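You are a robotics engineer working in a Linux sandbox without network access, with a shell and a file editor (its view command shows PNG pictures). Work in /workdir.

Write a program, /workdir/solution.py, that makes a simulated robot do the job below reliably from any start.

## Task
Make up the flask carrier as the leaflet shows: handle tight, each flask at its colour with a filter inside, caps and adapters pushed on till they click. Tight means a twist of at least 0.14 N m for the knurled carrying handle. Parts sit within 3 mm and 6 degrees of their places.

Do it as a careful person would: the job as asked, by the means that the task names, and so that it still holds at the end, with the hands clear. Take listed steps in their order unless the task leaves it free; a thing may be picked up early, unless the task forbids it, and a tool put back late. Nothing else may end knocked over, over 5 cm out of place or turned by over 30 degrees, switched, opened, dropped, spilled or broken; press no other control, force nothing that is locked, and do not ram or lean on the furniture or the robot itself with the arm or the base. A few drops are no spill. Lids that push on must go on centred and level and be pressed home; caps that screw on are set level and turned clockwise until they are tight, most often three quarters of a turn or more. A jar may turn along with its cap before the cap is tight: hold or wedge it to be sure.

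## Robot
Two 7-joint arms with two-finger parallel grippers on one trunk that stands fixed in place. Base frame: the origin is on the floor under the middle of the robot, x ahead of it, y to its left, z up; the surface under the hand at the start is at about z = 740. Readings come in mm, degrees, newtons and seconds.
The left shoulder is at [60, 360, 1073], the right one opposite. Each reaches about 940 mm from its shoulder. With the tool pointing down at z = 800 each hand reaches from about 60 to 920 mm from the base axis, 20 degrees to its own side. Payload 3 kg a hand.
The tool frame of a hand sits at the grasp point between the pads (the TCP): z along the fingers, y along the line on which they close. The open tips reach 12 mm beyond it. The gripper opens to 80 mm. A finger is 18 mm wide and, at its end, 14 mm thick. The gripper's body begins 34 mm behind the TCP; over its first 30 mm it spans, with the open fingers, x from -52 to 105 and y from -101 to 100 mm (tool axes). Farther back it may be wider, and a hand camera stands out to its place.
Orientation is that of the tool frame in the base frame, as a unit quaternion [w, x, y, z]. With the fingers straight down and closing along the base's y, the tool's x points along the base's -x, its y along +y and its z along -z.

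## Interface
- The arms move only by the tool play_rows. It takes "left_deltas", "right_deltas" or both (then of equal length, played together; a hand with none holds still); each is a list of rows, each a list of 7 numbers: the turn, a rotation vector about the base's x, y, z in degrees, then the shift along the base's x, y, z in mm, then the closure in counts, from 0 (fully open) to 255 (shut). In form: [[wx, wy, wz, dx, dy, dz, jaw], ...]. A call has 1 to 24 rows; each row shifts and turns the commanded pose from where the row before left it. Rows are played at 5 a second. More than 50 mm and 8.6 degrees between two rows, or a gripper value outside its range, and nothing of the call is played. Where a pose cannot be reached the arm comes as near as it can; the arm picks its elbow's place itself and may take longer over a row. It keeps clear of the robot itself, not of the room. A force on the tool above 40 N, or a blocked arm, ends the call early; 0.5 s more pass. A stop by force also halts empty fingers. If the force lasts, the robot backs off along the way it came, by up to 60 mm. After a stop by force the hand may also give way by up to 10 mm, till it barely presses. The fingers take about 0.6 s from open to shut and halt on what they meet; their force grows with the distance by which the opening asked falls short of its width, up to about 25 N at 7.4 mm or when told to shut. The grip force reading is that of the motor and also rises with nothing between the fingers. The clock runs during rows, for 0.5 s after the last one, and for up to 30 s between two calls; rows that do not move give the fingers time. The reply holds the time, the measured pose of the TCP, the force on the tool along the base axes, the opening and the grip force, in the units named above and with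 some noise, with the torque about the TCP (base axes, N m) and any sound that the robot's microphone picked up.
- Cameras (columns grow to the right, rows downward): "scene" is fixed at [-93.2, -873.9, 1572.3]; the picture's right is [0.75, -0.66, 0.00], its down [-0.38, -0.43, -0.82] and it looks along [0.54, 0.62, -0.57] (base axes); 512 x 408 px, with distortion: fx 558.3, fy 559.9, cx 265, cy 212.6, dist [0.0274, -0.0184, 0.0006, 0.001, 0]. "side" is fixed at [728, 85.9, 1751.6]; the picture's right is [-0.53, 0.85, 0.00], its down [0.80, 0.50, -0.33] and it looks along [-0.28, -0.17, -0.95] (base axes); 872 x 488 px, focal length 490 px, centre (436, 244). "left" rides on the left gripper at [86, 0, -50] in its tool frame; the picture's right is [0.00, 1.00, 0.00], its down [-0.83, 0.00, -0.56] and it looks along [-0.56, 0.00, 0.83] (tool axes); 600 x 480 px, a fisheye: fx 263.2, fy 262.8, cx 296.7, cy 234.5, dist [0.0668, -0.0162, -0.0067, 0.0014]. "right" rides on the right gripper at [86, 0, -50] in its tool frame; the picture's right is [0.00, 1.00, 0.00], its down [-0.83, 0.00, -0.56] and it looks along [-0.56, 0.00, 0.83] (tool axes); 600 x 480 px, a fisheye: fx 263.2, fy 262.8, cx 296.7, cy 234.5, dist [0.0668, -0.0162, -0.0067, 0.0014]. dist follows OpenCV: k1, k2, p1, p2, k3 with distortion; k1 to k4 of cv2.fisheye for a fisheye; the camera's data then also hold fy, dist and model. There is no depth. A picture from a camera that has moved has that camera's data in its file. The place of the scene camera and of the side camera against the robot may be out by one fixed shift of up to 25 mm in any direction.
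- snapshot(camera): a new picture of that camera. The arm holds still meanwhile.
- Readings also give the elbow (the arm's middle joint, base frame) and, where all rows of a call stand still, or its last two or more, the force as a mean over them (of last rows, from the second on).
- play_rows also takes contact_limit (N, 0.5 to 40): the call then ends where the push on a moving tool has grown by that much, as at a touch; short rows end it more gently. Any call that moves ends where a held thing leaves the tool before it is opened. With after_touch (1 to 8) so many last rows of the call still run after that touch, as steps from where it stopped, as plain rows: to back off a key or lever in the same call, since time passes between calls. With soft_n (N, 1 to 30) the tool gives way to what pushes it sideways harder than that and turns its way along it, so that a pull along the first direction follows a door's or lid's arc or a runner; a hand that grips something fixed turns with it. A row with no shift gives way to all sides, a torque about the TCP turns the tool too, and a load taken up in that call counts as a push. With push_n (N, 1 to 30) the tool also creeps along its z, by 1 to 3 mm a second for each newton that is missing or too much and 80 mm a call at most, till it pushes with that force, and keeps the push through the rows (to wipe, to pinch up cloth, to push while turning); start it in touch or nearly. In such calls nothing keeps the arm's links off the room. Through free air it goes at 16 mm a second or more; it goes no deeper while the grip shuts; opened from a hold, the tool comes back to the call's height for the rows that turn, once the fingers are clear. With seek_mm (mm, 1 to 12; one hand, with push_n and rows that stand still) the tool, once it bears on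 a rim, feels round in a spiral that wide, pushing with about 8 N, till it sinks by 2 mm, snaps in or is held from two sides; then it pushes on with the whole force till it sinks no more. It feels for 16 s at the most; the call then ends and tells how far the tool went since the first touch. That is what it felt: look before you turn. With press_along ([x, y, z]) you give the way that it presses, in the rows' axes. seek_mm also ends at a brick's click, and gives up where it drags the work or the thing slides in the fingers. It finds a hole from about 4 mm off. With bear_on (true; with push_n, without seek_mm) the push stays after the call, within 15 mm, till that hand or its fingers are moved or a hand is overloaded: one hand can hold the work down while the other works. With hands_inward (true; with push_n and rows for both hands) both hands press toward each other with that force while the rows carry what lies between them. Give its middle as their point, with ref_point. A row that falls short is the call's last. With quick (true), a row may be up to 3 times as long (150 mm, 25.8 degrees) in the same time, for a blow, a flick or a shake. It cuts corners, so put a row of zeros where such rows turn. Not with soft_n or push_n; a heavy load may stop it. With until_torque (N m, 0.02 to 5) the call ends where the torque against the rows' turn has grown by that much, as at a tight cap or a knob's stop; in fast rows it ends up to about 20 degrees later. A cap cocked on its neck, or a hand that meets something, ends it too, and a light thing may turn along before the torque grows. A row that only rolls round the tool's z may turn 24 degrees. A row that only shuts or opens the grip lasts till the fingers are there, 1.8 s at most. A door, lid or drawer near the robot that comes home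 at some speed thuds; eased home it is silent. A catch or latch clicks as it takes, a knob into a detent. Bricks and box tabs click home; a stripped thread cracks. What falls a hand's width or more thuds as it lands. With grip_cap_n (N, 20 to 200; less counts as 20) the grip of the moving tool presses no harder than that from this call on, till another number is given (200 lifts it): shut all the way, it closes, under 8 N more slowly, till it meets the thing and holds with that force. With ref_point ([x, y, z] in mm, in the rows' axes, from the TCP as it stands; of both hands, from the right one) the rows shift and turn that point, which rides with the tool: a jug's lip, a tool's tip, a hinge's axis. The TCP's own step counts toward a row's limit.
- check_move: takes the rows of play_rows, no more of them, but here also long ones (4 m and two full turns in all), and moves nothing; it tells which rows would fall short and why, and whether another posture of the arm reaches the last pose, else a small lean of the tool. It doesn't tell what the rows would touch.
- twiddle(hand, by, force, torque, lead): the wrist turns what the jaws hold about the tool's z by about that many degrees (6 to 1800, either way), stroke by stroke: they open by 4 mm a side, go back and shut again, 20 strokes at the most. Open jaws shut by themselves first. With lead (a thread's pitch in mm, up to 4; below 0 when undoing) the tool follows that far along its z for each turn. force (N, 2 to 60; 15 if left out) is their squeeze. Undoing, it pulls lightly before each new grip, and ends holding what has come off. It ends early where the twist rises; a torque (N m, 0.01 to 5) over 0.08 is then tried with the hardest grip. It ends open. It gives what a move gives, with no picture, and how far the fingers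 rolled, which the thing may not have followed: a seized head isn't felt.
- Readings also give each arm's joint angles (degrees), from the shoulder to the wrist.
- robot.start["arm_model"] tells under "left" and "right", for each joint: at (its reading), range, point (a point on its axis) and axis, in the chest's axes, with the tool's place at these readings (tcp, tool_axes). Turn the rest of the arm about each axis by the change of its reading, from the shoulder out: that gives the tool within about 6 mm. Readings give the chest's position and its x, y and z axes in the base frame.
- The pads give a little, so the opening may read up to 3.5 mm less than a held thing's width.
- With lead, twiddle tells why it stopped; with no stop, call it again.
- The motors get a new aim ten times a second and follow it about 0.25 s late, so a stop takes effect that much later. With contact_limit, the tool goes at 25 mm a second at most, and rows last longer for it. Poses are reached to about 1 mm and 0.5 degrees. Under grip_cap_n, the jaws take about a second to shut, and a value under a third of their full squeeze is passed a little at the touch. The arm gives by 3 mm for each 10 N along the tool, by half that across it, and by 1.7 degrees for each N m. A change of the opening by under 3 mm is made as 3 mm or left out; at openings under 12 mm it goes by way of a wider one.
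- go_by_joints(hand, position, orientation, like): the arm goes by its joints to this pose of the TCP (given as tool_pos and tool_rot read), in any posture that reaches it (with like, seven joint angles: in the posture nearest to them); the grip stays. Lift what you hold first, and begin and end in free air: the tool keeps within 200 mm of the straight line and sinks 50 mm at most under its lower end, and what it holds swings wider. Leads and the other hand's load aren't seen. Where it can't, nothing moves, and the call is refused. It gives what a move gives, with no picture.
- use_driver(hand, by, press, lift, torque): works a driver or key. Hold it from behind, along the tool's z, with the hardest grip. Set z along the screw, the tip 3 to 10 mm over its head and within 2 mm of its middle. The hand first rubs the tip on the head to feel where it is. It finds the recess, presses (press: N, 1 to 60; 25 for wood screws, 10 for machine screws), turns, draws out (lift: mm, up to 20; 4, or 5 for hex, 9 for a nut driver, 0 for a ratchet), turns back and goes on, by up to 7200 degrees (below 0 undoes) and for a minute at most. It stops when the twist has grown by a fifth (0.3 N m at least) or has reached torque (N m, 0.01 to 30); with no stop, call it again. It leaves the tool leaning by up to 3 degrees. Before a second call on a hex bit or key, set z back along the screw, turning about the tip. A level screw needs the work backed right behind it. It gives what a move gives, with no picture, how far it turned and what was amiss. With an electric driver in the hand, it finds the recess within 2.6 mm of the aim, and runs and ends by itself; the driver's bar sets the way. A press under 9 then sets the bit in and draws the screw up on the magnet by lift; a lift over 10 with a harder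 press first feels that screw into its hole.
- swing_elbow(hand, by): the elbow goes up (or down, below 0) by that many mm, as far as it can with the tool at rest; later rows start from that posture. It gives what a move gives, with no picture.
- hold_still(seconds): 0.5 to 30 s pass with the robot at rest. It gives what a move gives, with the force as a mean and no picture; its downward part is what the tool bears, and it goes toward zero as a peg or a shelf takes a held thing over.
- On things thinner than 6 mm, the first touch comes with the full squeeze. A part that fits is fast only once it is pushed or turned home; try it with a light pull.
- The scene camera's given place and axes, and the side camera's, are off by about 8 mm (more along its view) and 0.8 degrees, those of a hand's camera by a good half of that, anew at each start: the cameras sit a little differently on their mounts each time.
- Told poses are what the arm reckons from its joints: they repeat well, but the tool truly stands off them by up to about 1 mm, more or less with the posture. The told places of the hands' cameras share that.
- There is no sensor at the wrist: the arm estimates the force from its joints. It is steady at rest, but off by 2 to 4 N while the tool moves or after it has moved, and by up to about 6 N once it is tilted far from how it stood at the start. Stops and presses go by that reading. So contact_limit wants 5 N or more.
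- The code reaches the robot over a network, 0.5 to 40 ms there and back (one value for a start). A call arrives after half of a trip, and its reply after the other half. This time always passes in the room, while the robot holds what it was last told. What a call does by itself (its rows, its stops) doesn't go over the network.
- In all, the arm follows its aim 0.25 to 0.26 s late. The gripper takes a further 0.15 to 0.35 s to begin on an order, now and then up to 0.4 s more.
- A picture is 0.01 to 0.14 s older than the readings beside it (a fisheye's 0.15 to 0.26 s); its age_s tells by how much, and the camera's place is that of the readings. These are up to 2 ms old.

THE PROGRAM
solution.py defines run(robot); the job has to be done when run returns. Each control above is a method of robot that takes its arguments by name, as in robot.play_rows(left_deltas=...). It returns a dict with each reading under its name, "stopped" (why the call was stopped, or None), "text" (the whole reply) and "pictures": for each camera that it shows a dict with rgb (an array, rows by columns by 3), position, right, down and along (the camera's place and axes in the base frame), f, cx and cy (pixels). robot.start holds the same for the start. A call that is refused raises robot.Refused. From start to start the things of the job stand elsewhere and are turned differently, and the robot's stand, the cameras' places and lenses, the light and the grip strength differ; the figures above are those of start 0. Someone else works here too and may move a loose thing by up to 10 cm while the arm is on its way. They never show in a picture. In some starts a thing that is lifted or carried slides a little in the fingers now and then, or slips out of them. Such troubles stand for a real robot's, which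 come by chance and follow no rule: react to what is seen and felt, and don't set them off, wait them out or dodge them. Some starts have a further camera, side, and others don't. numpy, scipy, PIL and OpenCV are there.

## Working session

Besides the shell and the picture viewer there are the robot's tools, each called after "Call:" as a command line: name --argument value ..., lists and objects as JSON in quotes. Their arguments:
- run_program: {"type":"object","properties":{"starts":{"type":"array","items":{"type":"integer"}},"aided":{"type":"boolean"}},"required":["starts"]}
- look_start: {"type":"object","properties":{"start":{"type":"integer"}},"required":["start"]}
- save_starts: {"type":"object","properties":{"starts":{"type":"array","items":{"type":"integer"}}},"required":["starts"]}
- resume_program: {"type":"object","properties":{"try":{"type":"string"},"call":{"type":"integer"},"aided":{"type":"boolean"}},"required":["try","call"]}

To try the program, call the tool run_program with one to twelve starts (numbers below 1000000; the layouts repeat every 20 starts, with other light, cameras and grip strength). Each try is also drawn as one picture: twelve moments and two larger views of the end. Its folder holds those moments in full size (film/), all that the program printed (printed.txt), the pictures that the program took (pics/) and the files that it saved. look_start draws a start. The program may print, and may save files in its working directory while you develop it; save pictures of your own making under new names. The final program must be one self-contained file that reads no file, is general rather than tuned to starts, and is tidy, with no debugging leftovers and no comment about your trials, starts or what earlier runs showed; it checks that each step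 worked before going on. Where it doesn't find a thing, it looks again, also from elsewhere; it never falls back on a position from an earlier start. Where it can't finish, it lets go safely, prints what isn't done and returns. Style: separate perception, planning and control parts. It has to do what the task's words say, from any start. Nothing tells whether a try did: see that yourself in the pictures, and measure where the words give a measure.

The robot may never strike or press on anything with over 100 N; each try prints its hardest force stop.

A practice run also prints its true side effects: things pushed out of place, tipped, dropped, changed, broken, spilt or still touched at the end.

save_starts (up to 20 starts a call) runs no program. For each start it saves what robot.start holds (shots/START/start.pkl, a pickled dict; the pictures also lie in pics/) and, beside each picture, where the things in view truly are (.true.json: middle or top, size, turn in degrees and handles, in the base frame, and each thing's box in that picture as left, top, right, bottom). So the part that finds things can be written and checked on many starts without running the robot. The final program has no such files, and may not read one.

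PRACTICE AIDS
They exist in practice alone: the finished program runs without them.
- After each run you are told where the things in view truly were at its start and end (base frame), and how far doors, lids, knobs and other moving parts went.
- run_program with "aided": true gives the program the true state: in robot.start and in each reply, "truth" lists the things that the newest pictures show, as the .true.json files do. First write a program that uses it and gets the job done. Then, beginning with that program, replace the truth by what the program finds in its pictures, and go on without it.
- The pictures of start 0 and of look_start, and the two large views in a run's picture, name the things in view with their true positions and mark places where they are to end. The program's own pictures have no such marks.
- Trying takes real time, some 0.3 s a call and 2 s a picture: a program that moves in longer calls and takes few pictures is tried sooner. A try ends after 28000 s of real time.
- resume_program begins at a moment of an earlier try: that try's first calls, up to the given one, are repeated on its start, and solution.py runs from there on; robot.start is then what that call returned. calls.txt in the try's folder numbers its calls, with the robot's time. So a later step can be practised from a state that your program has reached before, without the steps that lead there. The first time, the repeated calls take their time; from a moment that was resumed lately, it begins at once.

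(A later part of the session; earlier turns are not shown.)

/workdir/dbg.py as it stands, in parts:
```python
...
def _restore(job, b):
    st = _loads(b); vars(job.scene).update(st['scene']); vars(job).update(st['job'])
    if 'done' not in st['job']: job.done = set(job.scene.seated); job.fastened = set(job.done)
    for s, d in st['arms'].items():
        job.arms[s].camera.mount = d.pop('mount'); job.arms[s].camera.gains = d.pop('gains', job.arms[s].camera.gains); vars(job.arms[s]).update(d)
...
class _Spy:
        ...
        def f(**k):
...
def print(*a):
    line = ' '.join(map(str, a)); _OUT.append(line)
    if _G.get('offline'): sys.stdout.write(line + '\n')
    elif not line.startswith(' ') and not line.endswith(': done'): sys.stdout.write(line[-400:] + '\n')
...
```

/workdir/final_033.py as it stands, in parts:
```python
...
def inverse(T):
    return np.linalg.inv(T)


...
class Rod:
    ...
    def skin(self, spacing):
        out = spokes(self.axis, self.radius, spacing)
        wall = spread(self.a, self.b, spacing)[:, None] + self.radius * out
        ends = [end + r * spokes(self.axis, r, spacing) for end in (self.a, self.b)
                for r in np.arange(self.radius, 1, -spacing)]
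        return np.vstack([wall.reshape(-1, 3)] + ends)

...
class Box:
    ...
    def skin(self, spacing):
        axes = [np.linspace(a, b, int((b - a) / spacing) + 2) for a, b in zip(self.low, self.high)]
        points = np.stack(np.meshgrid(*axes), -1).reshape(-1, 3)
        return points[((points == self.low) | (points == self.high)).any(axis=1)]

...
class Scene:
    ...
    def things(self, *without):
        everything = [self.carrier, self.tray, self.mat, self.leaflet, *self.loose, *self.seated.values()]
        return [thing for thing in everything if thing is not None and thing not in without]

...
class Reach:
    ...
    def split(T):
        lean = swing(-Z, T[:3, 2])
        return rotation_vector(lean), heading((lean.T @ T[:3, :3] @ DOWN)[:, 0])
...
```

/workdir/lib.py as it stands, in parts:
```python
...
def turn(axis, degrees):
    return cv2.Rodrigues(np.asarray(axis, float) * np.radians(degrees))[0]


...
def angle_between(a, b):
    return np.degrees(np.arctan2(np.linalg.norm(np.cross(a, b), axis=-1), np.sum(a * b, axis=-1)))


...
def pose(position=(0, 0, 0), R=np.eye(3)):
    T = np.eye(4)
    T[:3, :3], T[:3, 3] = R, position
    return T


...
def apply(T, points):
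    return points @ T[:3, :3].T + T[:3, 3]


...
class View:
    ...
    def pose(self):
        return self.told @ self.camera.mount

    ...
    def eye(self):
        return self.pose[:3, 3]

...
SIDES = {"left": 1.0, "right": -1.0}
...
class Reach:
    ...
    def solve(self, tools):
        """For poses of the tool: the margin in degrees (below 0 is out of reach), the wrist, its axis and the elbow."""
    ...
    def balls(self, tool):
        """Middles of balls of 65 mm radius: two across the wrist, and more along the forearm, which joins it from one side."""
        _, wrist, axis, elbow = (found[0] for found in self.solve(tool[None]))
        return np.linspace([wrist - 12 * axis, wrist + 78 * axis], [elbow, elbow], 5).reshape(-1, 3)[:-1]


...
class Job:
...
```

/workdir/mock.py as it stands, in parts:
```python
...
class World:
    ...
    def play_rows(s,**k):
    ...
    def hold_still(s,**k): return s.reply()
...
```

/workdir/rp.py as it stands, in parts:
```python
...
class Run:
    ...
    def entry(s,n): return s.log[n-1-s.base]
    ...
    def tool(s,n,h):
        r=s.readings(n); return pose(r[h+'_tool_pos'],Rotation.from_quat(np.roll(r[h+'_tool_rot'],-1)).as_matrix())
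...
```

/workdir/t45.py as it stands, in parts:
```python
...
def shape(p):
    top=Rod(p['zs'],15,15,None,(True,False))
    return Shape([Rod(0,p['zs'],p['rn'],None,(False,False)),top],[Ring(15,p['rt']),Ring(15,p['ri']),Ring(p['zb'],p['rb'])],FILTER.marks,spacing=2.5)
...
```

```bash
cd /workdir && ls runs/034_start316/pics | grep png | tail -75 | tr '\n' ' '; echo; awk '$2>1150' runs/034_start316/calls.txt | awk '{printf "%s:%s:%s ", $1,$2,substr($4,1,4)}' | fold -w 220; cat runs/034_start316/pics/$(ls runs/034_start316/pics | grep json | tail -1)
```

```text
453_left.png 461_left.png 464_left.png 468_left.png 471_left.png 483_left.png 485_left.png 514_left.png 520_right.png 533_right.png 535_right.png 562_right.png 568_left.png 580_left.png 582_left.png 610_left.png 614_left.png 626_left.png 629_left.png 655_left.png 660_right.png 674_right.png 676_right.png 709_right.png 714_right.png 728_right.png 730_right.png 752_right.png 756_right.png 759_right.png 778_right.png 782_right.png 785_right.png 788_right.png 801_left.png 805_left.png 810_right.png 813_right.png 816_right.png 822_left.png 825_left.png 828_left.png 837_left.png 843_left.png 844_right.png 846_left.png 847_right.png 857_left.png 865_left.png 866_right.png 868_left.png 869_right.png 881_right.png 882_left.png 891_right.png 892_left.png 894_right.png 895_left.png 901_right.png 903_right.png 930_right.png 933_right.png 938_right.png 941_right.png 944_right.png 947_right.png 950_right.png 954_right.png 958_right.png 971_right.png 974_right.png 977_right.png 980_right.png 984_right.png 988_right.png 
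729:1150.2:play 730:1150.2:snap 731:1150.4:chec 732:1154.3:play 733:1154.3:snap 734:1184.4:chec 735:1185.9:play 736:1186.0:snap 737:1186.2:chec 738:1189.7:play 739:1189.7:snap 740:1194.4:play 741:1195.9:play 742:1197.4:p
lay 743:1198.5:play 744:1200.7:play 745:1202.0:play 746:1203.2:play 747:1204.7:play 748:1205.0:chec 749:1210.1:play 750:1210.3:chec 751:1213.9:play 752:1213.9:snap 753:1214.1:chec 754:1218.0:play 755:1218.0:snap 756:1244
.2:chec 757:1248.1:play 758:1248.3:chec 759:1251.4:play 760:1251.4:snap 761:1251.7:chec 762:1255.8:play 763:1255.9:snap 764:1256.1:chec 765:1261.0:play 766:1261.0:snap 767:1291.1:chec 768:1295.0:play 769:1295.2:chec 770:
1299.2:play 771:1299.2:snap 772:1299.5:chec 773:1302.4:play 774:1302.5:snap 775:1304.0:chec 776:1305.1:play 777:1305.2:snap 778:1307.6:play 779:1308.9:play 780:1309.8:play 781:1310.8:play 782:1312.8:play 783:1313.8:play 
784:1315.3:play 785:1317.2:play 786:1317.2:snap 787:1317.7:chec 788:1322.9:play 789:1323.0:chec 790:1326.1:play 791:1327.4:play 792:1327.5:snap 793:1327.5:snap 794:1329.1:play 795:1329.1:snap 796:1329.2:snap 797:1330.4:p
lay 798:1331.7:play 799:1332.6:play 800:1333.6:play 801:1334.5:play 802:1336.6:play 803:1337.7:play 804:1339.2:play 805:1340.8:play 806:1340.8:snap 807:1341.2:chec 808:1344.3:play 809:1344.5:chec 810:1346.2:play 811:1346
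.3:chec 812:1349.4:play 813:1350.5:play 814:1350.6:snap 815:1350.7:snap 816:1352.4:play 817:1352.5:snap 818:1352.5:snap 819:1354.1:play 820:1355.4:play 821:1356.3:play 822:1357.3:play 823:1358.2:play 824:1360.2:play 825:
1361.2:play 826:1362.7:play 827:1364.2:play 828:1365.8:play 829:1365.8:snap 830:1365.9:snap 831:1367.6:play 832:1368.2:chec 833:1371.6:play 834:1371.7:chec 835:1376.4:play 836:1376.5:chec 837:1380.9:play 838:1382.2:play 
839:1382.2:snap 840:1382.3:snap 841:1383.9:play 842:1383.9:snap 843:1384.0:snap 844:1385.8:play 845:1385.9:chec 846:1390.2:play 847:1390.3:chec 848:1393.6:play 849:1393.7:snap 850:1396.1:play 851:1396.2:snap 852:1397.7:p
lay 853:1398.6:play 854:1399.5:play 855:1400.5:play 856:1401.6:play 857:1402.7:play 858:1403.8:play 859:1405.0:play 860:1406.1:play 861:1407.2:play 862:1408.4:play 863:1409.5:play 864:1410.7:play 865:1411.8:play 866:1412
.9:play 867:1414.0:play 868:1415.2:play 869:1416.3:play 870:1417.5:play 871:1418.6:play 872:1419.7:play 873:1420.8:play 874:1422.0:play 875:1423.9:play 876:1425.5:play 877:1426.6:play 878:1426.6:snap 879:1427.1:chec 880:
1429.6:play 881:1429.6:snap 882:1429.8:chec 883:1435.1:play 884:1439.5:play 885:1439.5:snap 886:1455.9:chec 887:1459.4:play 888:1459.4:snap 889:1459.6:chec 890:1462.5:play 891:1462.6:snap 892:1462.7:chec 893:1465.5:play 
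894:1465.5:snap 895:1490.6:chec 896:1495.2:play 897:1495.2:snap 898:1495.6:chec 899:1501.1:play 900:1502.0:play 901:1502.0:snap 902:1504.3:chec 903:1505.8:play 904:1509.3:play 905:1509.4:snap 906:1512.0:play 907:1513.3:p
lay 908:1514.2:play 909:1515.2:play 910:1516.1:play 911:1517.4:play 912:1518.5:play 913:1519.9:play 914:1520.2:chec 915:1521.7:play 916:1524.3:play 917:1524.3:snap 918:1524.4:chec 919:1527.4:play 920:1527.4:snap 921:1527
.6:chec 922:1530.3:play 923:1530.3:snap 924:1555.3:chec 925:1559.8:play 926:1559.9:snap 927:1560.2:chec 928:1565.6:play 929:1566.5:play 930:1566.5:snap 931:1574.9:chec 932:1576.4:play 933:1580.0:play 934:1580.0:snap 935:
1583.2:play 936:1584.5:play 937:1585.5:play 938:1586.4:play 939:1587.3:play 940:1588.6:play 941:1589.8:play 942:1591.1:play 943:1591.4:chec 944:1592.9:play 945:1595.4:play 946:1595.5:snap 947:1595.6:chec 948:1598.5:play 
949:1598.6:snap 950:1598.7:chec 951:1601.5:play 952:1601.5:snap 953:1626.8:chec 954:1631.3:play 955:1631.3:snap 956:1631.8:chec 957:1637.1:play 958:1638.0:play 959:1638.1:snap 960:1647.1:chec 961:1648.7:play 962:1652.4:p
lay 963:1652.4:snap 964:1659.5:play 965:1660.8:play 966:1661.8:play 967:1662.7:play 968:1663.7:play 969:1664.9:play 970:1666.1:play 971:1667.4:play 972:1667.7:chec 973:1669.2:play 974:1671.7:play 975:1671.8:snap 976:1671
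.9:chec 977:1674.8:play 978:1674.9:snap 979:1675.0:chec 980:1677.8:play 981:1677.8:snap 982:1703.2:chec 983:1707.7:play 984:1707.7:snap 985:1708.1:chec 986:1713.5:play 987:1714.4:play 988:1714.4:snap 989:1722.6:chec 990:
1724.2:play 991:1727.9:play 992:1727.9:snap 993:1736.7:play 994:1738.0:play 995:1739.0:play 996:1739.9:play 997:1740.8:play 998:1742.1:play 999:1743.3:play 1000:1744.6:play 1001:1744.9:chec 1002:1746.4:play 1003:1749.0:p
lay 1004:1749.0:snap 1005:1749.2:chec 1006:1752.2:play 1007:1752.3:snap 1008:1752.4:chec 1009:1755.2:play 1010:1755.2:snap 1011:1785.2:chec 1012:1786.4:play 1013:1786.4:snap 1014:1786.6:chec 1015:1790.1:play 1016:1790.1:
snap 1017:1798.4:chec 1018:1800.1:play 1019:1800.2:snap 1020:1812.3:play 1021:1813.6:play 1022:1814.6:play 1023:1815.5:play 1024:1816.5:play 1025:1818.5:play 1026:1819.4:play 1027:1821.1:play 1028:1823.0:play 1029:1823.1
:snap 1030:1823.6:chec 1031:1827.7:play 1032:1827.8:chec 1033:1831.0:play 1034:1832.3:play 1035:1832.3:snap 1036:1832.4:snap 1037:1834.0:play 1038:1834.0:snap 1039:1834.1:snap 1040:1835.2:play 1041:1836.5:play 1042:1837.
5:play 1043:1838.4:play 1044:1839.3:play 1045:1841.4:play 1046:1842.3:play 1047:1843.8:play 1048:1845.4:play 1049:1846.9:play 1050:1846.9:snap 1051:1847.0:snap 1052:1848.8:play 1053:1848.9:chec 1054:1852.2:play 1055:1852
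.4:chec 1056:1857.7:play 1057:1859.3:play 1058:1859.3:snap 1059:1860.8:play 1060:1861.3:chec 1061:1865.9:play 1062:1866.0:chec 1063:1869.1:play 1064:1870.2:play 1065:1870.3:snap 1066:1870.4:snap 1067:1871.9:play 1068:187
1.9:snap 1069:1872.0:snap 1070:1873.7:play 1071:1873.8:chec 1072:1877.0:play 1073:1877.1:chec 1074:1881.6:play 1075:1881.7:snap 1076:1884.1:play 1077:1884.1:snap 1078:1885.6:play 1079:1886.6:play 1080:1887.5:play 1081:18
88.4:play 1082:1889.6:play 1083:1890.7:play 1084:1891.8:play 1085:1893.0:play 1086:1894.1:play 1087:1895.2:play 1088:1896.4:play 1089:1897.5:play 1090:1898.6:play 1091:1899.8:play 1092:1900.9:play 1093:1902.0:play 1094:1
903.2:play 1095:1904.3:play 1096:1905.4:play 1097:1906.6:play 1098:1907.7:play 1099:1909.8:play 1100:1911.4:play 1101:1912.5:play 1102:1912.5:snap 1103:1912.9:chec 1104:1915.5:play 1105:1915.5:snap 1106:1915.6:chec 1107:
1918.1:play 1108:1918.2:snap 1109:1918.9:chec 1110:1922.2:play 1111:1922.3:chec 1112:1925.3:play 1113:1925.3:snap 1114:1925.4:chec 1115:1926.7:play 1116:1926.8:snap 1117:1927.3:chec 1118:1928.9:play 1119:1928.9:snap 1120
:1929.0:chec 1121:1930.3:play 1122:1930.4:snap 1123:1931.0:chec 1124:1934.2:play 1125:1934.3:chec 1126:1937.8:play 1127:1937.8:snap 1128:1937.9:chec 1129:1939.3:play 1130:1939.3:snap 1131:1939.8:chec 1132:1941.3:play 113
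3:1941.4:snap 1134:1941.5:chec 1135:1942.8:play 1136:1942.9:snap 1137:1943.6:chec 1138:1947.0:play 1139:1947.1:chec 1140:1952.5:play 1141:1953.4:play 1142:1953.4:snap 1143:1953.9:chec 1144:1954.8:play 1145:1955.8:play 11
46:1957.1:play 1147:1958.0:play 1148:1959.0:play 1149:1959.9:play 1150:1961.9:play 1151:1962.9:play 1152:1964.4:play 1153:1965.8:play 1154:1967.3:play 1155:1968.8:play 1156:1968.8:snap 1157:1969.3:chec 1158:1974.6:play 1
159:1975.7:play 1160:1975.8:snap 1161:1975.9:chec 1162:1977.2:play 1163:1977.2:snap 1164:1977.8:chec 1165:1979.3:play 1166:1979.3:snap 1167:1979.5:chec 1168:1980.8:play 1169:1980.8:snap 1170:1981.5:chec 1171:1984.6:play 
1172:1984.7:chec 1173:1988.5:play 1174:1988.6:snap 1175:1988.7:chec 1176:1990.0:play 1177:1990.0:snap 1178:1990.7:chec 1179:1992.2:play 1180:1992.3:snap 1181:1992.4:chec 1182:1993.7:play 1183:1993.7:snap 1184:1994.3:chec
 1185:1998.1:play {"position": [497.0, -310.0, 857.9], "right": [-0.7017, 0.7125, -0.0001], "down": [0.5325, 0.5245, 0.6643], "along": [0.4733, 0.4661, -0.7475], "f": 263.2, "cx": 296.7, "cy": 234.5, "fy": 262.8, "dist": [0.0668, -0.0162, -0.0067, 0.0014], "model": "fisheye", "age_s": 0.252}
```

```bash
cd /workdir && cat > solution.py <<'EOF'
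def run(robot):
    s = robot.start
    for k in s:
        if k.startswith('right') or k in ('stopped', 'time'): print(k, s[k])
    for c in ('right', 'scene', 'left'):
        r = robot.snapshot(camera=c)
        for t in r.get('truth', []):
            if 'adapter' in t['name'] or 'carrier' in t['name'] or 'red' in t['name']: print(c, {k: v for k, v in t.items() if k != 'box'})
    r = robot.hold_still(seconds=1)
    print(r['text'])
EOF
```

```text
(no output)
```

Call:
resume_program --try "034_start316" --call 910 --aided true

```text
start 316: the program ran to its end; ended at 1518 s after 4 calls; force stops 1, the hardest at 40 N; side effects: none; picture: runs/036_start316/film.png
truly, at the start (base frame, mm): flask carrier middle [581.0, -36.0, 758.0], turned 90.0 degrees; red-taped flask middle [702.0, 242.0, 799.0], turned -90.0 degrees; white filter insert middle [495.0, -269.0, 753.0], turned -90.0 degrees; blue-taped flask middle [636.0, 242.0, 799.0], turned -90.0 degrees; white filter insert middle [495.0, -341.0, 753.0], turned -90.0 degrees; yellow-taped flask middle [702.0, 158.0, 799.0], turned -90.0 degrees; white filter insert middle [564.0, -313.0, 753.0], turned -64.0 degrees; green-taped flask middle [636.0, 158.0, 799.0], turned -90.0 degrees; white filter insert middle [631.0, -392.0, 750.0], turned 92.0 degrees; knurled carrying handle middle [712.0, -305.0, 824.0], turned -90.0 degrees; brown rubber cap middle [498.0, 242.0, 769.0], turned -90.0 degrees; angled steel adapter middle [608.0, -222.0, 753.0], turned 105.0 degrees; brown rubber cap middle [479.0, 134.0, 769.0], turned 161.0 degrees; angled steel adapter middle [630.0, -347.0, 790.0], turned -90.0 degrees; brown rubber cap middle [566.0, 242.0, 769.0], turned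 -90.0 degrees; angled steel adapter middle [711.0, -239.0, 752.0], turned 46.0 degrees
truly, at the end (base frame, mm): flask carrier middle [581.0, -36.0, 758.0], turned 90.0 degrees; red-taped flask middle [581.0, -144.0, 801.0], turned -120.0 degrees; white filter insert middle [580.0, -143.0, 854.0], turned -57.0 degrees; blue-taped flask middle [581.0, -84.0, 801.0], turned -164.0 degrees; yellow-taped flask middle [581.0, 11.0, 801.0], turned -136.0 degrees; white filter insert middle [581.0, -84.0, 854.0], turned -3.0 degrees; green-taped flask middle [580.0, 72.0, 801.0], turned -134.0 degrees; knurled carrying handle middle [581.0, -36.0, 834.0], turned -60.0 degrees; brown rubber cap middle [581.0, -84.0, 863.0], turned -90.0 degrees; angled steel adapter middle [608.0, -223.0, 753.0], turned 106.0 degrees; brown rubber cap middle [581.0, -144.0, 863.0], turned 149.0 degrees; angled steel adapter middle [563.0, -144.0, 911.0], turned 90.0 degrees; brown rubber cap middle [581.0, 11.0, 863.0], turned -150.0 degrees; angled steel adapter middle [562.0, 11.0, 911.0], turned 93.0 degrees; brown rubber cap middle [580.0, 72.0, 863.0], turned -105.0 degrees; angled steel adapter middle [563.0, -85.0, 911.0], turned 91.0 degrees
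k carrier', 'centre': [581.0, -36.0, 758.0], 'size': [284.0, 66.0, 36.0], 'yaw': 90.0, 'tilt': 0, 'foot_top_z': [740.0, 776.0]}
scene {'name': 'red-taped flask', 'centre': [581.0, -144.0, 801.0], 'size': [40.0, 40.0, 106.0], 'yaw': -120.0, 'tilt': 0, 'foot_top_z': [748.0, 854.0]}
scene {'name': 'angled steel adapter', 'centre': [608.0, -223.0, 753.0], 'size': [21.0, 48.0, 89.0], 'yaw': 106.0, 'tilt': 106, 'foot_top_z': [721.0, 785.0]}
scene {'name': 'angled steel adapter', 'centre': [563.0, -144.0, 911.0], 'size': [21.0, 48.0, 89.0], 'yaw': 90.0, 'tilt': 0, 'foot_top_z': [866.0, 955.0]}
scene {'name': 'angled steel adapter', 'centre': [562.0, 11.0, 911.0], 'size': [21.0, 48.0, 89.0], 'yaw': 93.0, 'tilt': 1, 'foot_top_z': [866.0, 955.0]}
left {'name': 'flask carrier', 'centre': [581.0, -36.0, 758.0], 'size': [284.0, 66.0, 36.0], 'yaw': 90.0, 'tilt': 0, 'foot_top_z': [740.0, 776.0]}
left {'name': 'red-taped flask', 'centre': [581.0, -144.0, 801.0], 'size': [40.0, 40.0, 106.0], 'yaw': -120.0, 'tilt': 0, 'foot_top_z': [748.0, 854.0]}
left {'name': 'angled steel adapter', 'centre': [608.0, -223.0, 753.0], 'size': [21.0, 48.0, 89.0], 'yaw': 106.0, 'tilt': 106, 'foot_top_z': [721.0, 785.0]}
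left {'name': 'angled steel adapter', 'centre': [563.0, -144.0, 911.0], 'size': [21.0, 48.0, 89.0], 'yaw': 90.0, 'tilt': 0, 'foot_top_z': [866.0, 955.0]}
left {'name': 'angled steel adapter', 'centre': [562.0, 11.0, 911.0], 'size': [21.0, 48.0, 89.0], 'yaw': 93.0, 'tilt': 1, 'foot_top_z': [866.0, 955.0]}
left {'name': 'angled steel adapter', 'centre': [563.0, -85.0, 911.0], 'size': [21.0, 48.0, 89.0], 'yaw': 91.0, 'tilt': 0, 'foot_top_z': [866.0, 956.0]}
time: 1517.8
left_tool_pos: [399.5, 521.0, 1080.9]
left_tool_rot: [0.003, 0.001, 1.0, 0.001]
left_wrist_force: [-0.3, -0.7, -0.2]
left_mean force: [-0.25, -0.74, -0.18]
left_torque: [-0.02, 0.13, -0.15]
left_gripper_width: 26.3
left_finger_force: 0.0
left_joint angles: [-66.6, -39.2, 36.6, 146.8, 24.1, 68.0, -46.1]
left_elbow: [46.1, 204.0, 1360.1]
right_tool_pos: [564.5, -242.8, 787.7]
right_tool_rot: [0.073, -0.377, 0.923, 0.027]
right_wrist_force: [0.7, 2.4, -1.6]
right_mean force: [0.65, 2.44, -1.63]
right_torque: [-0.47, 0.22, -0.03]
right_gripper_width: 18.9
right_finger_force: 0.1
right_joint angles: [-115.0, -38.5, 133.6, 130.7, 71.2, 30.9, -82.7]
right_elbow: [216.0, -167.0, 1285.0]
chest position: [0.1, -0.0, 1072.9]
chest axes: [[1.0, 0.0, 0.0], [0.0, 1.0, 0.0], [0.0, 0.0, 1.0]]
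stops so far: 1, the hardest at 40 N
```

```bash
cd /workdir; cp final_033.py solution.py; head -c 2500 runs/036_start316/printed.txt; ls runs/036_start316/pics; python3 - <<'EOF'
import cv2,glob,numpy as np
fs=sorted(glob.glob('/workdir/runs/036_start316/pics/*.png'))
ims=[cv2.imread(f) for f in fs if '000' not in f.split('/')[-1][:3]]
print(fs,[i.shape for i in ims])
ims=[cv2.resize(i,None,fx=640/i.shape[0],fy=640/i.shape[0],interpolation=cv2.INTER_CUBIC) for i in ims[-3:-1]]
cv2.imwrite('/workdir/v.png',np.hstack(ims))
EOF
```

```text
stopped None
time 1516.1
right_tool_pos [564.5, -242.9, 787.7]
right_tool_rot [0.073, -0.377, 0.923, 0.027]
right_wrist_force [0.7, 2.4, -1.6]
right_torque [-0.46, 0.21, -0.01]
right_gripper_width 18.9
right_finger_force 0.0
right_joint angles [-115.0, -38.5, 133.6, 130.7, 71.2, 30.9, -82.7]
right_elbow [216.0, -167.0, 1285.0]
right joints allow a turn about the tool's z of [200.0, -140.0]
right {'name': 'flask carrier', 'centre': [581.0, -36.0, 758.0], 'size': [284.0, 66.0, 36.0], 'yaw': 90.0, 'tilt': 0, 'foot_top_z': [740.0, 776.0]}
right {'name': 'red-taped flask', 'centre': [581.0, -144.0, 801.0], 'size': [40.0, 40.0, 106.0], 'yaw': -120.0, 'tilt': 0, 'foot_top_z': [748.0, 854.0]}
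right {'name': 'angled steel adapter', 'centre': [608.0, -223.0, 753.0], 'size': [21.0, 48.0, 89.0], 'yaw': 106.0, 'tilt': 106, 'foot_top_z': [721.0, 785.0]}
right {'name': 'angled steel adapter', 'centre': [563.0, -144.0, 911.0], 'size': [21.0, 48.0, 89.0], 'yaw': 90.0, 'tilt': 0, 'foot_top_z': [866.0, 955.0]}
right {'name': 'angled steel adapter', 'centre': [562.0, 11.0, 911.0], 'size': [21.0, 48.0, 89.0], 'yaw': 93.0, 'tilt': 1, 'foot_top_z': [866.0, 955.0]}
scene {'name': 'flask carrier', 'centre': [581.0, -36.0, 758.0], 'size': [284.0, 66.0, 36.0], 'yaw': 90.0, 'tilt': 0, 'foot_top_z': [740.0, 776.0]}
scene {'name': 'red-taped flask', 'centre': [581.0, -144.0, 801.0], 'size': [40.0, 40.0, 106.0], 'yaw': -120.0, 'tilt': 0, 'foot_top_z': [748.0, 854.0]}
scene {'name': 'angled steel adapter', 'centre': [608.0, -223.0, 753.0], 'size': [21.0, 48.0, 89.0], 'yaw': 106.0, 'tilt': 106, 'foot_top_z': [721.0, 785.0]}
scene {'name': 'angled steel adapter', 'centre': [563.0, -144.0, 911.0], 'size': [21.0, 48.0, 89.0], 'yaw': 90.0, 'tilt': 0, 'foot_top_z': [866.0, 955.0]}
scene {'name': 'angled steel adapter', 'centre': [562.0, 11.0, 911.0], 'size': [21.0, 48.0, 89.0], 'yaw': 93.0, 'tilt': 1, 'foot_top_z': [866.0, 955.0]}
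left {'name': 'flask carrier', 'centre': [581.0, -36.0, 758.0], 'size': [284.0, 66.0, 36.0], 'yaw': 90.0, 'tilt': 0, 'foot_top_z': [740.0, 776.0]}
left {'name': 'red-taped flask', 'centre': [581.0, -144.0, 801.0], 'size': [40.0, 40.0, 106.0], 'yaw': -120.0, 'tilt': 0, 'foot_top_z': [748.0, 854.0]}
left {'name': 'angled steel adapter', 'centre': [608.0, -223.0, 753.0], 'size': [21.0, 48.0, 89.0], 'yaw': 106.0, 'tilt': 106, 'foot_top_z': [721.0, 785.0]}
left {'name': 'angled steel adapter', 'centre': [563.0, -144.0, 911.0], 'size': [21.0, 48.0, 89.0], 'yaw': 90.0, 'til966_right.json
966_right.png
967_scene.json
967_scene.png
968_left.json
968_left.png
['/workdir/runs/036_start316/pics/966_right.png', '/workdir/runs/036_start316/pics/967_scene.png', '/workdir/runs/036_start316/pics/968_left.png'] [(480, 600, 3), (408, 512, 3), (480, 600, 3)]
```

View /workdir/v.png

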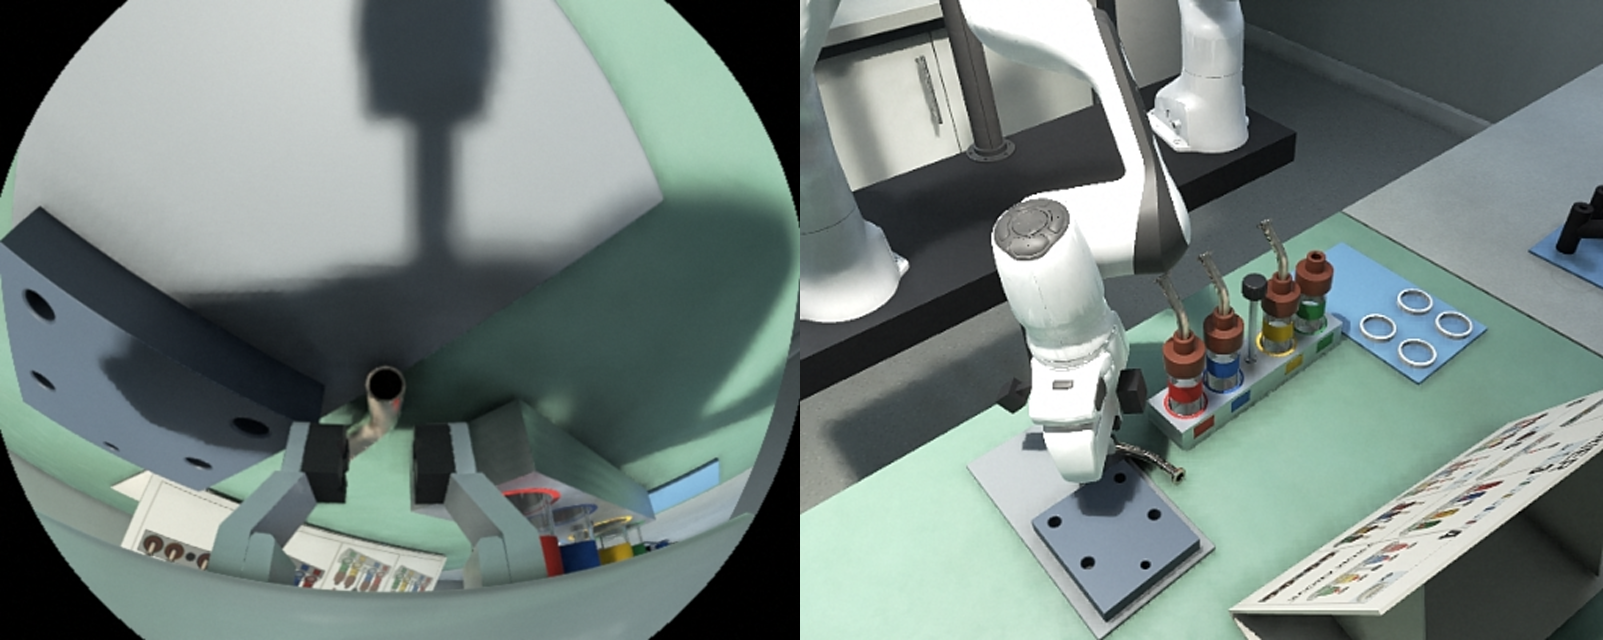

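```bash
cd /workdir && cat > t42.py <<'EOF'
from rp import *
R=Run('035_start316'); j=Job(R); reach=j.arms['right'].reach
T=pose([564.5,-242.8,787.7],Rotation.from_quat(np.roll([0.073,-0.377,0.923,0.027],-1)).as_matrix())
print([x[0] for x in reach.solve(T[None])], reach.shoulder, reach.upper, reach.fore, reach.length, reach.offset)
def fk(model,chest,q):
    P,A=np.array(model['point']),np.array(model['axis']); M=np.eye(4); out=[];ax=[]
    for p,a,d in zip(P,A,np.array(q)-model['at']):
        out.append(apply(M,p)+chest); ax.append(M[:3,:3]@a); M=M@pose(p,turn(a,d))@pose(-p)
    return np.array(out),np.array(ax)
P,A=fk(R.start['arm_model']['right'],np.array(R.start['chest position']),[-115.0,-38.5,133.6,130.7,71.2,30.9,-82.7]); print(P,np.round(A,2).tolist())
print(reach.balls(T))
np.set_printoptions(precision=0)
for d in sorted(glob.glob('runs/03[0125]_*')):
    if not os.path.exists(d+'/log.pkl'): continue
    R=Run(os.path.basename(d)); j=Job(R); s=os.path.basename(d)
    for h in SIDES:
        rs=[r for n,k,r in R.log if n=='play_rows' and isinstance(r,dict) and h+'_deltas' in k and r[h+'_tool_pos'][2]<900]
        Ts=np.array([pose(r[h+'_tool_pos'],Rotation.from_quat(np.roll(r[h+'_tool_rot'],-1)).as_matrix()) for r in rs]); E=np.array([r[h+'_elbow'] for r in rs])
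        m,w,ax,e=j.arms[h].reach.solve(Ts); dev=np.linalg.norm(E-e,axis=1)
        W=[fk(R.start['arm_model'][h],np.array(R.start['chest position']),r[h+'_joint angles']) for r in rs]
        dw=np.array([np.linalg.norm(p[5]-ww) for (p,a),ww in zip(W,w)]); da=np.array([min(angle_between(a[5],x),angle_between(-a[5],x)) for (p,a),x in zip(W,ax)])
        s+=f' | {h} elbow {np.percentile(dev,[50,90,100])} low {np.percentile(e[:,2]-E[:,2],[50,90,100])} wrist {np.percentile(dw,[50,100])} axis {np.percentile(da,[50,100])}'
    print(s)
EOF
python3 t42.py
```

```text
[np.float64(43.643172406543414), array([ 453.7, -257. ,  982.9]), array([0.1, 1. , 0.1]), array([ 264.2, -310. , 1322.8])] [  60.1 -360.  1072.9] 326.5653686476874 392.75678224570487 207.01229649387557 87.91722868886818
[[  60.1 -360.  1072.9]
 [  60.1 -360.  1072.9]
 [ 143.2 -181.7 1320.2]
 [ 216.2 -166.6 1284.7]
 [ 471.8 -209.3  989.6]
 [ 471.8 -209.3  989.6]
 [ 552.7 -252.7  886. ]] [[0.0, 0.0, 1.0], [0.91, -0.42, 0.0], [0.26, 0.56, 0.78], [-0.39, 0.81, -0.45], [0.5, -0.23, -0.84], [0.61, 0.78, 0.15], [0.11, 0.1, -0.99]]
[[ 452.8 -268.9  981.5]
 [ 459.4 -179.7  991.8]
 [ 405.7 -279.2 1066.9]
 [ 410.6 -212.3 1074.5]
 [ 358.5 -289.4 1152.2]
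 [ 361.8 -244.9 1157.3]
 [ 311.4 -299.7 1237.5]
 [ 313.  -277.4 1240.1]
 [ 264.2 -310.  1322.8]]
030_start111 | left elbow [ 27.  50. 104.] low [1. 4. 5.] wrist [ 9. 58.] axis [ 6. 38.] | right elbow [119. 222. 306.] low [ 20.  61. 117.] wrist [ 36. 169.] axis [24. 83.]
030_start113 | left elbow [ 91. 123. 173.] low [21. 41. 42.] wrist [ 31. 102.] axis [20. 71.] | right elbow [ 19.  86. 148.] low [ 0.  9. 11.] wrist [  9. 141.] axis [ 6. 84.]
030_start116 | left elbow [ 39.  77. 100.] low [ 3. 10. 40.] wrist [14. 41.] axis [ 9. 27.] | right elbow [ 85. 168. 212.] low [ 5. 52. 97.] wrist [ 31. 160.] axis [20. 89.]
030_start122 | left elbow [ 38.  87. 147.] low [ 3. 21. 37.] wrist [14. 65.] axis [ 9. 43.] | right elbow [ 59. 138. 205.] low [ 4. 48. 67.] wrist [ 20. 103.] axis [13. 72.]
030_start124 | left elbow [ 91. 150. 171.] low [15. 46. 70.] wrist [ 32. 128.] axis [20. 88.] | right elbow [ 38. 216. 240.] low [ 2. 63. 86.] wrist [ 15. 155.] axis [10. 88.]
030_start135 | left elbow [14. 36. 51.] low [1. 2. 3.] wrist [ 7. 36.] axis [ 5. 23.] | right elbow [ 74. 107. 179.] low [13. 25. 56.] wrist [ 26. 130.] axis [17. 84.]
031_start200 | left elbow [ 79. 129. 171.] low [ 9. 44. 84.] wrist [29. 88.] axis [19. 59.] | right elbow [ 76. 161. 246.] low [ 6. 81. 96.] wrist [ 24. 109.] axis [16. 77.]
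031_start201 | left elbow [ 49.  99. 134.] low [ 2. 21. 22.] wrist [ 17. 115.] axis [11. 82.] | right elbow [ 54. 136. 310.] low [ 2. 17. 56.] wrist [ 20. 161.] axis [12. 88.]
031_start203 | left elbow [ 97. 136. 176.] low [12. 38. 40.] wrist [ 35. 126.] axis [23. 89.] | right elbow [ 18.  88. 166.] low [-0.  1.  4.] wrist [  6. 137.] axis [ 4. 78.]Traceback (most recent call last):
  File "/workdir/t42.py", line 19, in <module>
    m,w,ax,e=j.arms[h].reach.solve(Ts); dev=np.linalg.norm(E-e,axis=1)
             ~~~~~~~~~~~~~~~~~~~~~^^^^
  File "/workdir/dbg.py", line 1120, in solve
    x, y, z, tcp = (tools[:, None, :3, column] for column in range(4))
    ^^^^^^^^^^^^
  File "/workdir/dbg.py", line 1120, in <genexpr>
    x, y, z, tcp = (tools[:, None, :3, column] for column in range(4))
                    ~~~~~^^^^^^^^^^^^^^^^^^^^^
IndexError: too many indices for array: array is 1-dimensional, but 3 were indexed
```

```bash
cd /workdir && cat > solution.py <<'EOF'
import numpy as np
from scipy.spatial.transform import Rotation
def run(robot):
    s = robot.start
    z = Rotation.from_quat(np.roll(s['right_tool_rot'], -1)).as_matrix()[:, 2]
    jaw = 195
    def show(tag, r): print(tag, r['time'], r['right_tool_pos'], r['right_wrist_force'], r['right_torque'], r['right_elbow'], r['right_joint angles'], r['stopped'])
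    def go(d, n, **k):
        return robot.play_rows(right_deltas=[[0, 0, 0, *map(float, z * d / n), jaw]] * n + [[0] * 6 + [jaw]], **k)
    p0 = np.array(s['right_tool_pos'])
    def back(r): return go((p0 - np.array(r['right_tool_pos'])) @ z - 38, 4)
    r = back(s); show('back', r)
    r = go(32, 3); show('near', r)
    r = go(22, 4, contact_limit=8.0); show('creep', r)
    r = back(r); show('back', r)
    r = robot.swing_elbow(hand='right', by=100); show('swing', r); print(r['text'][:1200])
    r = go(32, 3); show('near', r)
    r = go(22, 4, contact_limit=8.0); show('creep', r)
    robot.snapshot(camera='scene')
    r = back(r); show('back', r)
    try:
        r = robot.swing_elbow(hand='right', by=100); show('swing', r); print(r['text'][-300:])
    except robot.Refused as e: print('refused', e)
EOF
```

```text
(no output)
```

Call:
resume_program --try "034_start316" --call 910 --aided true

```text
start 316: the program ran to its end; ended at 1530 s after 10 calls; force stops 0; side effects: none; picture: runs/037_start316/film.png
truly, at the start (base frame, mm): flask carrier middle [581.0, -36.0, 758.0], turned 90.0 degrees; red-taped flask middle [702.0, 242.0, 799.0], turned -90.0 degrees; white filter insert middle [495.0, -269.0, 753.0], turned -90.0 degrees; blue-taped flask middle [636.0, 242.0, 799.0], turned -90.0 degrees; white filter insert middle [495.0, -341.0, 753.0], turned -90.0 degrees; yellow-taped flask middle [702.0, 158.0, 799.0], turned -90.0 degrees; white filter insert middle [564.0, -313.0, 753.0], turned -64.0 degrees; green-taped flask middle [636.0, 158.0, 799.0], turned -90.0 degrees; white filter insert middle [631.0, -392.0, 750.0], turned 92.0 degrees; knurled carrying handle middle [712.0, -305.0, 824.0], turned -90.0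 degrees; brown rubber cap middle [498.0, 242.0, 769.0], turned -90.0 degrees; angled steel adapter middle [608.0, -222.0, 753.0], turned 105.0 degrees; brown rubber cap middle [479.0, 134.0, 769.0], turned 161.0 degrees; angled steel adapter middle [630.0, -347.0, 790.0], turned -90.0 degrees; brown rubber cap middle [566.0, 242.0, 769.0], turned -90.0 degrees; angled steel adapter middle [711.0, -239.0, 752.0], turned 46.0 degrees
truly, at the end (base frame, mm): flask carrier middle [581.0, -36.0, 758.0], turned 90.0 degrees; red-taped flask middle [582.0, -144.0, 801.0], turned -121.0 degrees; blue-taped flask middle [581.0, -84.0, 801.0], turned -164.0 degrees; yellow-taped flask middle [581.0, 11.0, 801.0], turned -136.0 degrees; green-taped flask middle [580.0, 72.0, 801.0], turned -134.0 degrees; knurled carrying handle middle [581.0, -36.0, 834.0], turned -59.0 degrees; brown rubber cap middle [581.0, -84.0, 863.0], turned -90.0 degrees; angled steel adapter middle [608.0, -223.0, 753.0], turned 106.0 degrees; brown rubber cap middle [582.0, -144.0, 863.0], turned 148.0 degrees; angled steel adapter middle [563.0, -143.0, 911.0], turned 87.0 degrees; brown rubber cap middle [581.0, 11.0, 863.0], turned -150.0 degrees; angled steel adapter middle [562.0, 11.0, 911.0], turned 93.0 degrees; brown rubber cap middle [580.0, 72.0, 863.0], turned -105.0 degrees; angled steel adapter middle [563.0, -85.0, 911.0], turned 91.0 degrees; adapter board middle [600.0, -307.0, 753.0], turned -90.0 degrees; leaflet middle [917.0, -73.0, 873.0], turned -97.0 degrees
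563.6, -242.8, 793.9] [0.2, 0.4, -0.4] [-0.27, 0.3, -0.04] [211.9, -166.1, 1288.0] [-113.6, -38.0, 132.0, 131.2, 70.7, 31.5, -82.2] None
creep 1521.3 [566.6, -234.5, 793.3] [1.3, 0.8, -0.7] [-0.3, 0.31, 0.08] [210.9, -164.0, 1287.1] [-113.4, -38.3, 132.5, 130.6, 72.4, 31.2, -82.8] stopped in row 5 (right hand): the arm was blocked (forearm on something outside); the commanded pose is now the measured one
back 1522.8 [562.1, -238.0, 826.5] [1.7, 1.4, -1.3] [-0.3, 0.26, -0.04] [191.9, -176.0, 1309.2] [-108.8, -33.7, 126.8, 133.5, 66.6, 32.1, -79.1] None
swing 1524.1 [562.0, -237.9, 826.4] [0.7, 1.3, -0.8] [-0.27, 0.09, -0.05] [216.0, -244.0, 1334.9] [-130.8, -23.3, 148.8, 135.9, 48.0, 20.9, -68.1] None
time: 1524.1
left_tool_pos: [399.6, 520.9, 1080.9]
left_tool_rot: [0.003, 0.001, 1.0, 0.001]
left_wrist_force: [-0.9, -1.9, -0.3]
left_torque: [-0.05, -0.02, -0.09]
left_gripper_width: 26.3
left_finger_force: 0.1
left_joint angles: [-66.5, -39.2, 36.6, 146.8, 24.1, 68.0, -46.1]
left_elbow: [46.1, 204.0, 1360.1]
right_tool_pos: [562.0, -237.9, 826.4]
right_tool_rot: [0.081, -0.376, 0.923, 0.029]
right_wrist_force: [0.7, 1.3, -0.8]
right_torque: [-0.27, 0.09, -0.05]
right_gripper_width: 18.9
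right_finger_force: 0.1
right_joint angles: [-130.8, -23.3, 148.8, 135.9, 48.0, 20.9, -68.1]
right_elbow: [216.0, -244.0, 1334.9]
right hand out of reach, approached as far as the arm can: row 1
chest position: [0.1, -0.1, 1072.9]
chest axes: [[1.0, 0.0, 0.0], [0.0, 1.0, 0.0001], [0.0, -0.0001, 1.0]]
hardest press of base, trunk or arm so far: 42 N
stops so far: 2, the hardest at 40 N
near 1525.4 [565.6, -234.4, 795.1] [0.0, 0.5, -0.7] [-0.09, 0.04, -0.04] [233.0, -219.9, 1312.1] [-130.2, -29.7, 149.5, 132.6, 58.1, 21.0, -75.3] None
creep 1527.0 [570.7, -229.9, 777.8] [1.1, 1.0, -1.7] [-0.18, 0.28, -0.03] [237.8, -195.9, 1292.9] [-126.6, -35.0, 146.5, 129.5, 67.0, 23.2, -81.0] None
back 1528.6 [562.9, -237.3, 822.9] [-0.2, 2.2, -1.5] [-0.33, 0.04, -0.05] [205.1, -202.9, 1320.0] [-117.1, -29.3, 135.5, 134.0, 60.4, 26.9, -75.8] None
swing 1529.9 [562.4, -238.1, 822.6] [0.9, 0.1, -1.5] [-0.01, 0.26, 0.01] [223.1, -254.9, 1336.1] [-136.5, -22.7, 154.4, 136.2, 44.6, 19.0, -66.0] None
66.0]
right_elbow: [223.1, -254.9, 1336.1]
right hand out of reach, approached as far as the arm can: row 1
chest position: [0.2, -0.2, 1072.9]
chest axes: [[1.0, 0.0, 0.0], [0.0, 1.0, 0.0001], [0.0, -0.0001, 1.0]]
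hardest press of base, trunk or arm so far: 42 N
stops so far: 2, the hardest at 40 N
```

```bash
cd /workdir && cp final_033.py solution.py && cat > t43.py <<'EOF'
from rp import *
def fk(model,chest,q):
    P,A=np.array(model['point']),np.array(model['axis']); M=np.eye(4); out=[];ax=[]
    for p,a,d in zip(P,A,np.array(q)-model['at']):
        out.append(apply(M,p)+chest); ax.append(M[:3,:3]@a); M=M@pose(p,turn(a,d))@pose(-p)
    return np.array(out),np.array(ax)
def balls(model,chest,q):
    P,A=fk(model,chest,q); w,ax,e=P[5],A[5],P[3]
    return np.linspace([w-12*ax,w+78*ax],[e,e],5).reshape(-1,3)[:-1]
np.set_printoptions(precision=0)
for d in sorted(glob.glob('runs/02[78]_*')+glob.glob('runs/03[0125]_*')):
    if not os.path.exists(d+'/log.pkl'): continue
    R=Run(os.path.basename(d)); j=Job(R); out=[]
    for i,(n0,name,blob) in enumerate(R.states):
        n1=R.states[i+1][0] if i+1<len(R.states) else R.base+len(R.log)
        dbg._restore(j,blob); things=[t for t in j.scene.things() if t.skin[:,2].max()>830]
        cl=np.vstack([t.skin for t in things]); who=np.concatenate([[k]*len(t.skin) for k,t in enumerate(things)]); tree=cKDTree(cl); best=(99,)
        for n in range(n0+1,n1+1):
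            nm,k,r=R.entry(n)
            if nm!='play_rows' or not isinstance(r,dict): continue
            if r['stopped'] and 'blocked' in r['stopped']: out.append(f'BLOCKED #{n} {name} {r["stopped"][:90]}')
            for h in SIDES:
                if h+'_deltas' not in k: continue
                B=balls(R.start['arm_model'][h],np.array(R.start['chest position']),r[h+'_joint angles']); dd,ii=tree.query(B); c=dd.min()-65
                if c<best[0]:
                    T=R.tool(n,h); pb=j.arms[h].reach.balls(T); t=things[who[ii[dd.argmin()]]]
                    sw=np.vstack([apply(T@pose(R=turn(Z,a))@inverse(T),pb[:2]) for a in (-40,40)])
                    best=(c,f'#{n} {name} {h} real {c:.0f} assumed {tree.query(pb)[0].min()-65:.0f} swung {tree.query(sw)[0].min()-65:.0f} {t.kind.name if t.kind else "leaflet"} tcp {T[:3,3]}')
        if best[0]<25: out.append(best[1])
    print(os.path.basename(d),*out,sep='\n     ') if out else print(os.path.basename(d),end=' ')
EOF
python3 t43.py
```

```text
027_start100 027_start102
     #682 adapter at blue right real 24 assumed 26 swung 37 handle tcp [ 744. -100.  758.]
     BLOCKED #830 adapter at yellow stopped in row 4 (right hand): the arm was blocked (hand on something outside); the comman
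     #830 adapter at yellow right real -17 assumed 13 swung -19 adapter tcp [578.  53. 782.]
     #950 adapter at green right real 6 assumed 15 swung 3 adapter tcp [ 715. -167.  764.]
     #973 adapter at green right real -17 assumed 4 swung -13 adapter tcp [ 680. -178.  753.]
027_start103 027_start115 028_start101
     #659 adapter at blue right real 1 assumed 65 swung 2 adapter tcp [ 488. -202.  755.]
     #674 adapter at blue right real -0 assumed 101 swung 27 handle tcp [ 545. -179.  753.]
     #853 adapter at green right real 25 assumed 97 swung 26 handle tcp [ 579. -259.  758.]
028_start104
     #647 adapter at blue right real 24 assumed 104 swung 33 adapter tcp [ 559. -165.  790.]
     #686 adapter at yellow right real 12 assumed 140 swung 77 adapter tcp [ 621. -170.  790.]
     #756 adapter at green left real 7 assumed 56 swung 5 adapter tcp [473. 111. 753.]
028_start106 028_start107 028_start110 028_start112 030_start111
     #650 adapter at blue right real -7 assumed 2 swung 9 adapter tcp [ 702. -297.  755.]
     #909 adapter at green right real 2 assumed 80 swung 4 adapter tcp [ 517. -245.  753.]
030_start113 030_start116
     BLOCKED #717 adapter at yellow stopped in row 4 (right hand): the arm was blocked (forearm on something outside); the com
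     #717 adapter at yellow right real -17 assumed 21 swung -22 adapter tcp [ 574. -234.  779.]
     #740 adapter at yellow right real 18 assumed 12 swung 26 adapter tcp [ 707. -198.  754.]
     #764 adapter at yellow right real -18 assumed -4 swung 3 adapter tcp [ 729. -160.  752.]
     #795 adapter at yellow right real 1 assumed 11 swung 41 adapter tcp [707.   5. 767.]
     #830 adapter at yellow left real 19 assumed 14 swung -1 cap tcp [691.  17. 753.]
     #933 adapter at green right real 21 assumed 16 swung -40 adapter tcp [ 568. -240.  760.]
030_start122
     #879 adapter at green right real 10 assumed 30 swung 11 handle tcp [ 731. -192.  755.]
030_start124
     #709 adapter at yellow right real 4 assumed 140 swung 74 adapter tcp [ 619. -169.  790.]
030_start135
     #907 adapter at green right real -24 assumed 17 swung -22 adapter tcp [ 701. -225.  754.]
031_start200 031_start201
     #630 adapter at blue right real 4 assumed 114 swung 38 adapter tcp [ 525. -190.  754.]
     #707 adapter at yellow right real 13 assumed 41 swung 11 handle tcp [ 637. -202.  759.]
031_start203 031_start205 031_start206 031_start207 031_start208
     #1183 adapter at green left real -8 assumed 1 swung -22 adapter tcp [543. -80. 753.]
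031_start209
     #348 filter at yellow left real 11 assumed 28 swung 16 handle tcp [ 439. -222.  765.]
     #686 adapter at yellow right real 15 assumed 47 swung 7 adapter tcp [ 617. -200.  789.]
031_start214 031_start217
     #691 adapter at blue right real 25 assumed 98 swung 44 cap tcp [ 707. -164.  790.]
031_start218
     #680 adapter at blue right real -3 assumed 3 swung 2 adapter tcp [ 676. -213.  797.]
031_start219
     #844 adapter at green right real 22 assumed 15 swung -45 adapter tcp [ 749. -170.  759.]
032_start210 032_start212 032_start225 032_start245 035_start305
     #115 handle right real 20 assumed 20 swung 17 adapter tcp [832. -75. 773.]
035_start316
     #772 adapter at green right real -3 assumed 11 swung 21 adapter tcp [ 723. -176.  760.]
     #794 adapter at green right real 18 assumed 25 swung 71 adapter tcp [ 739. -199.  755.]
```

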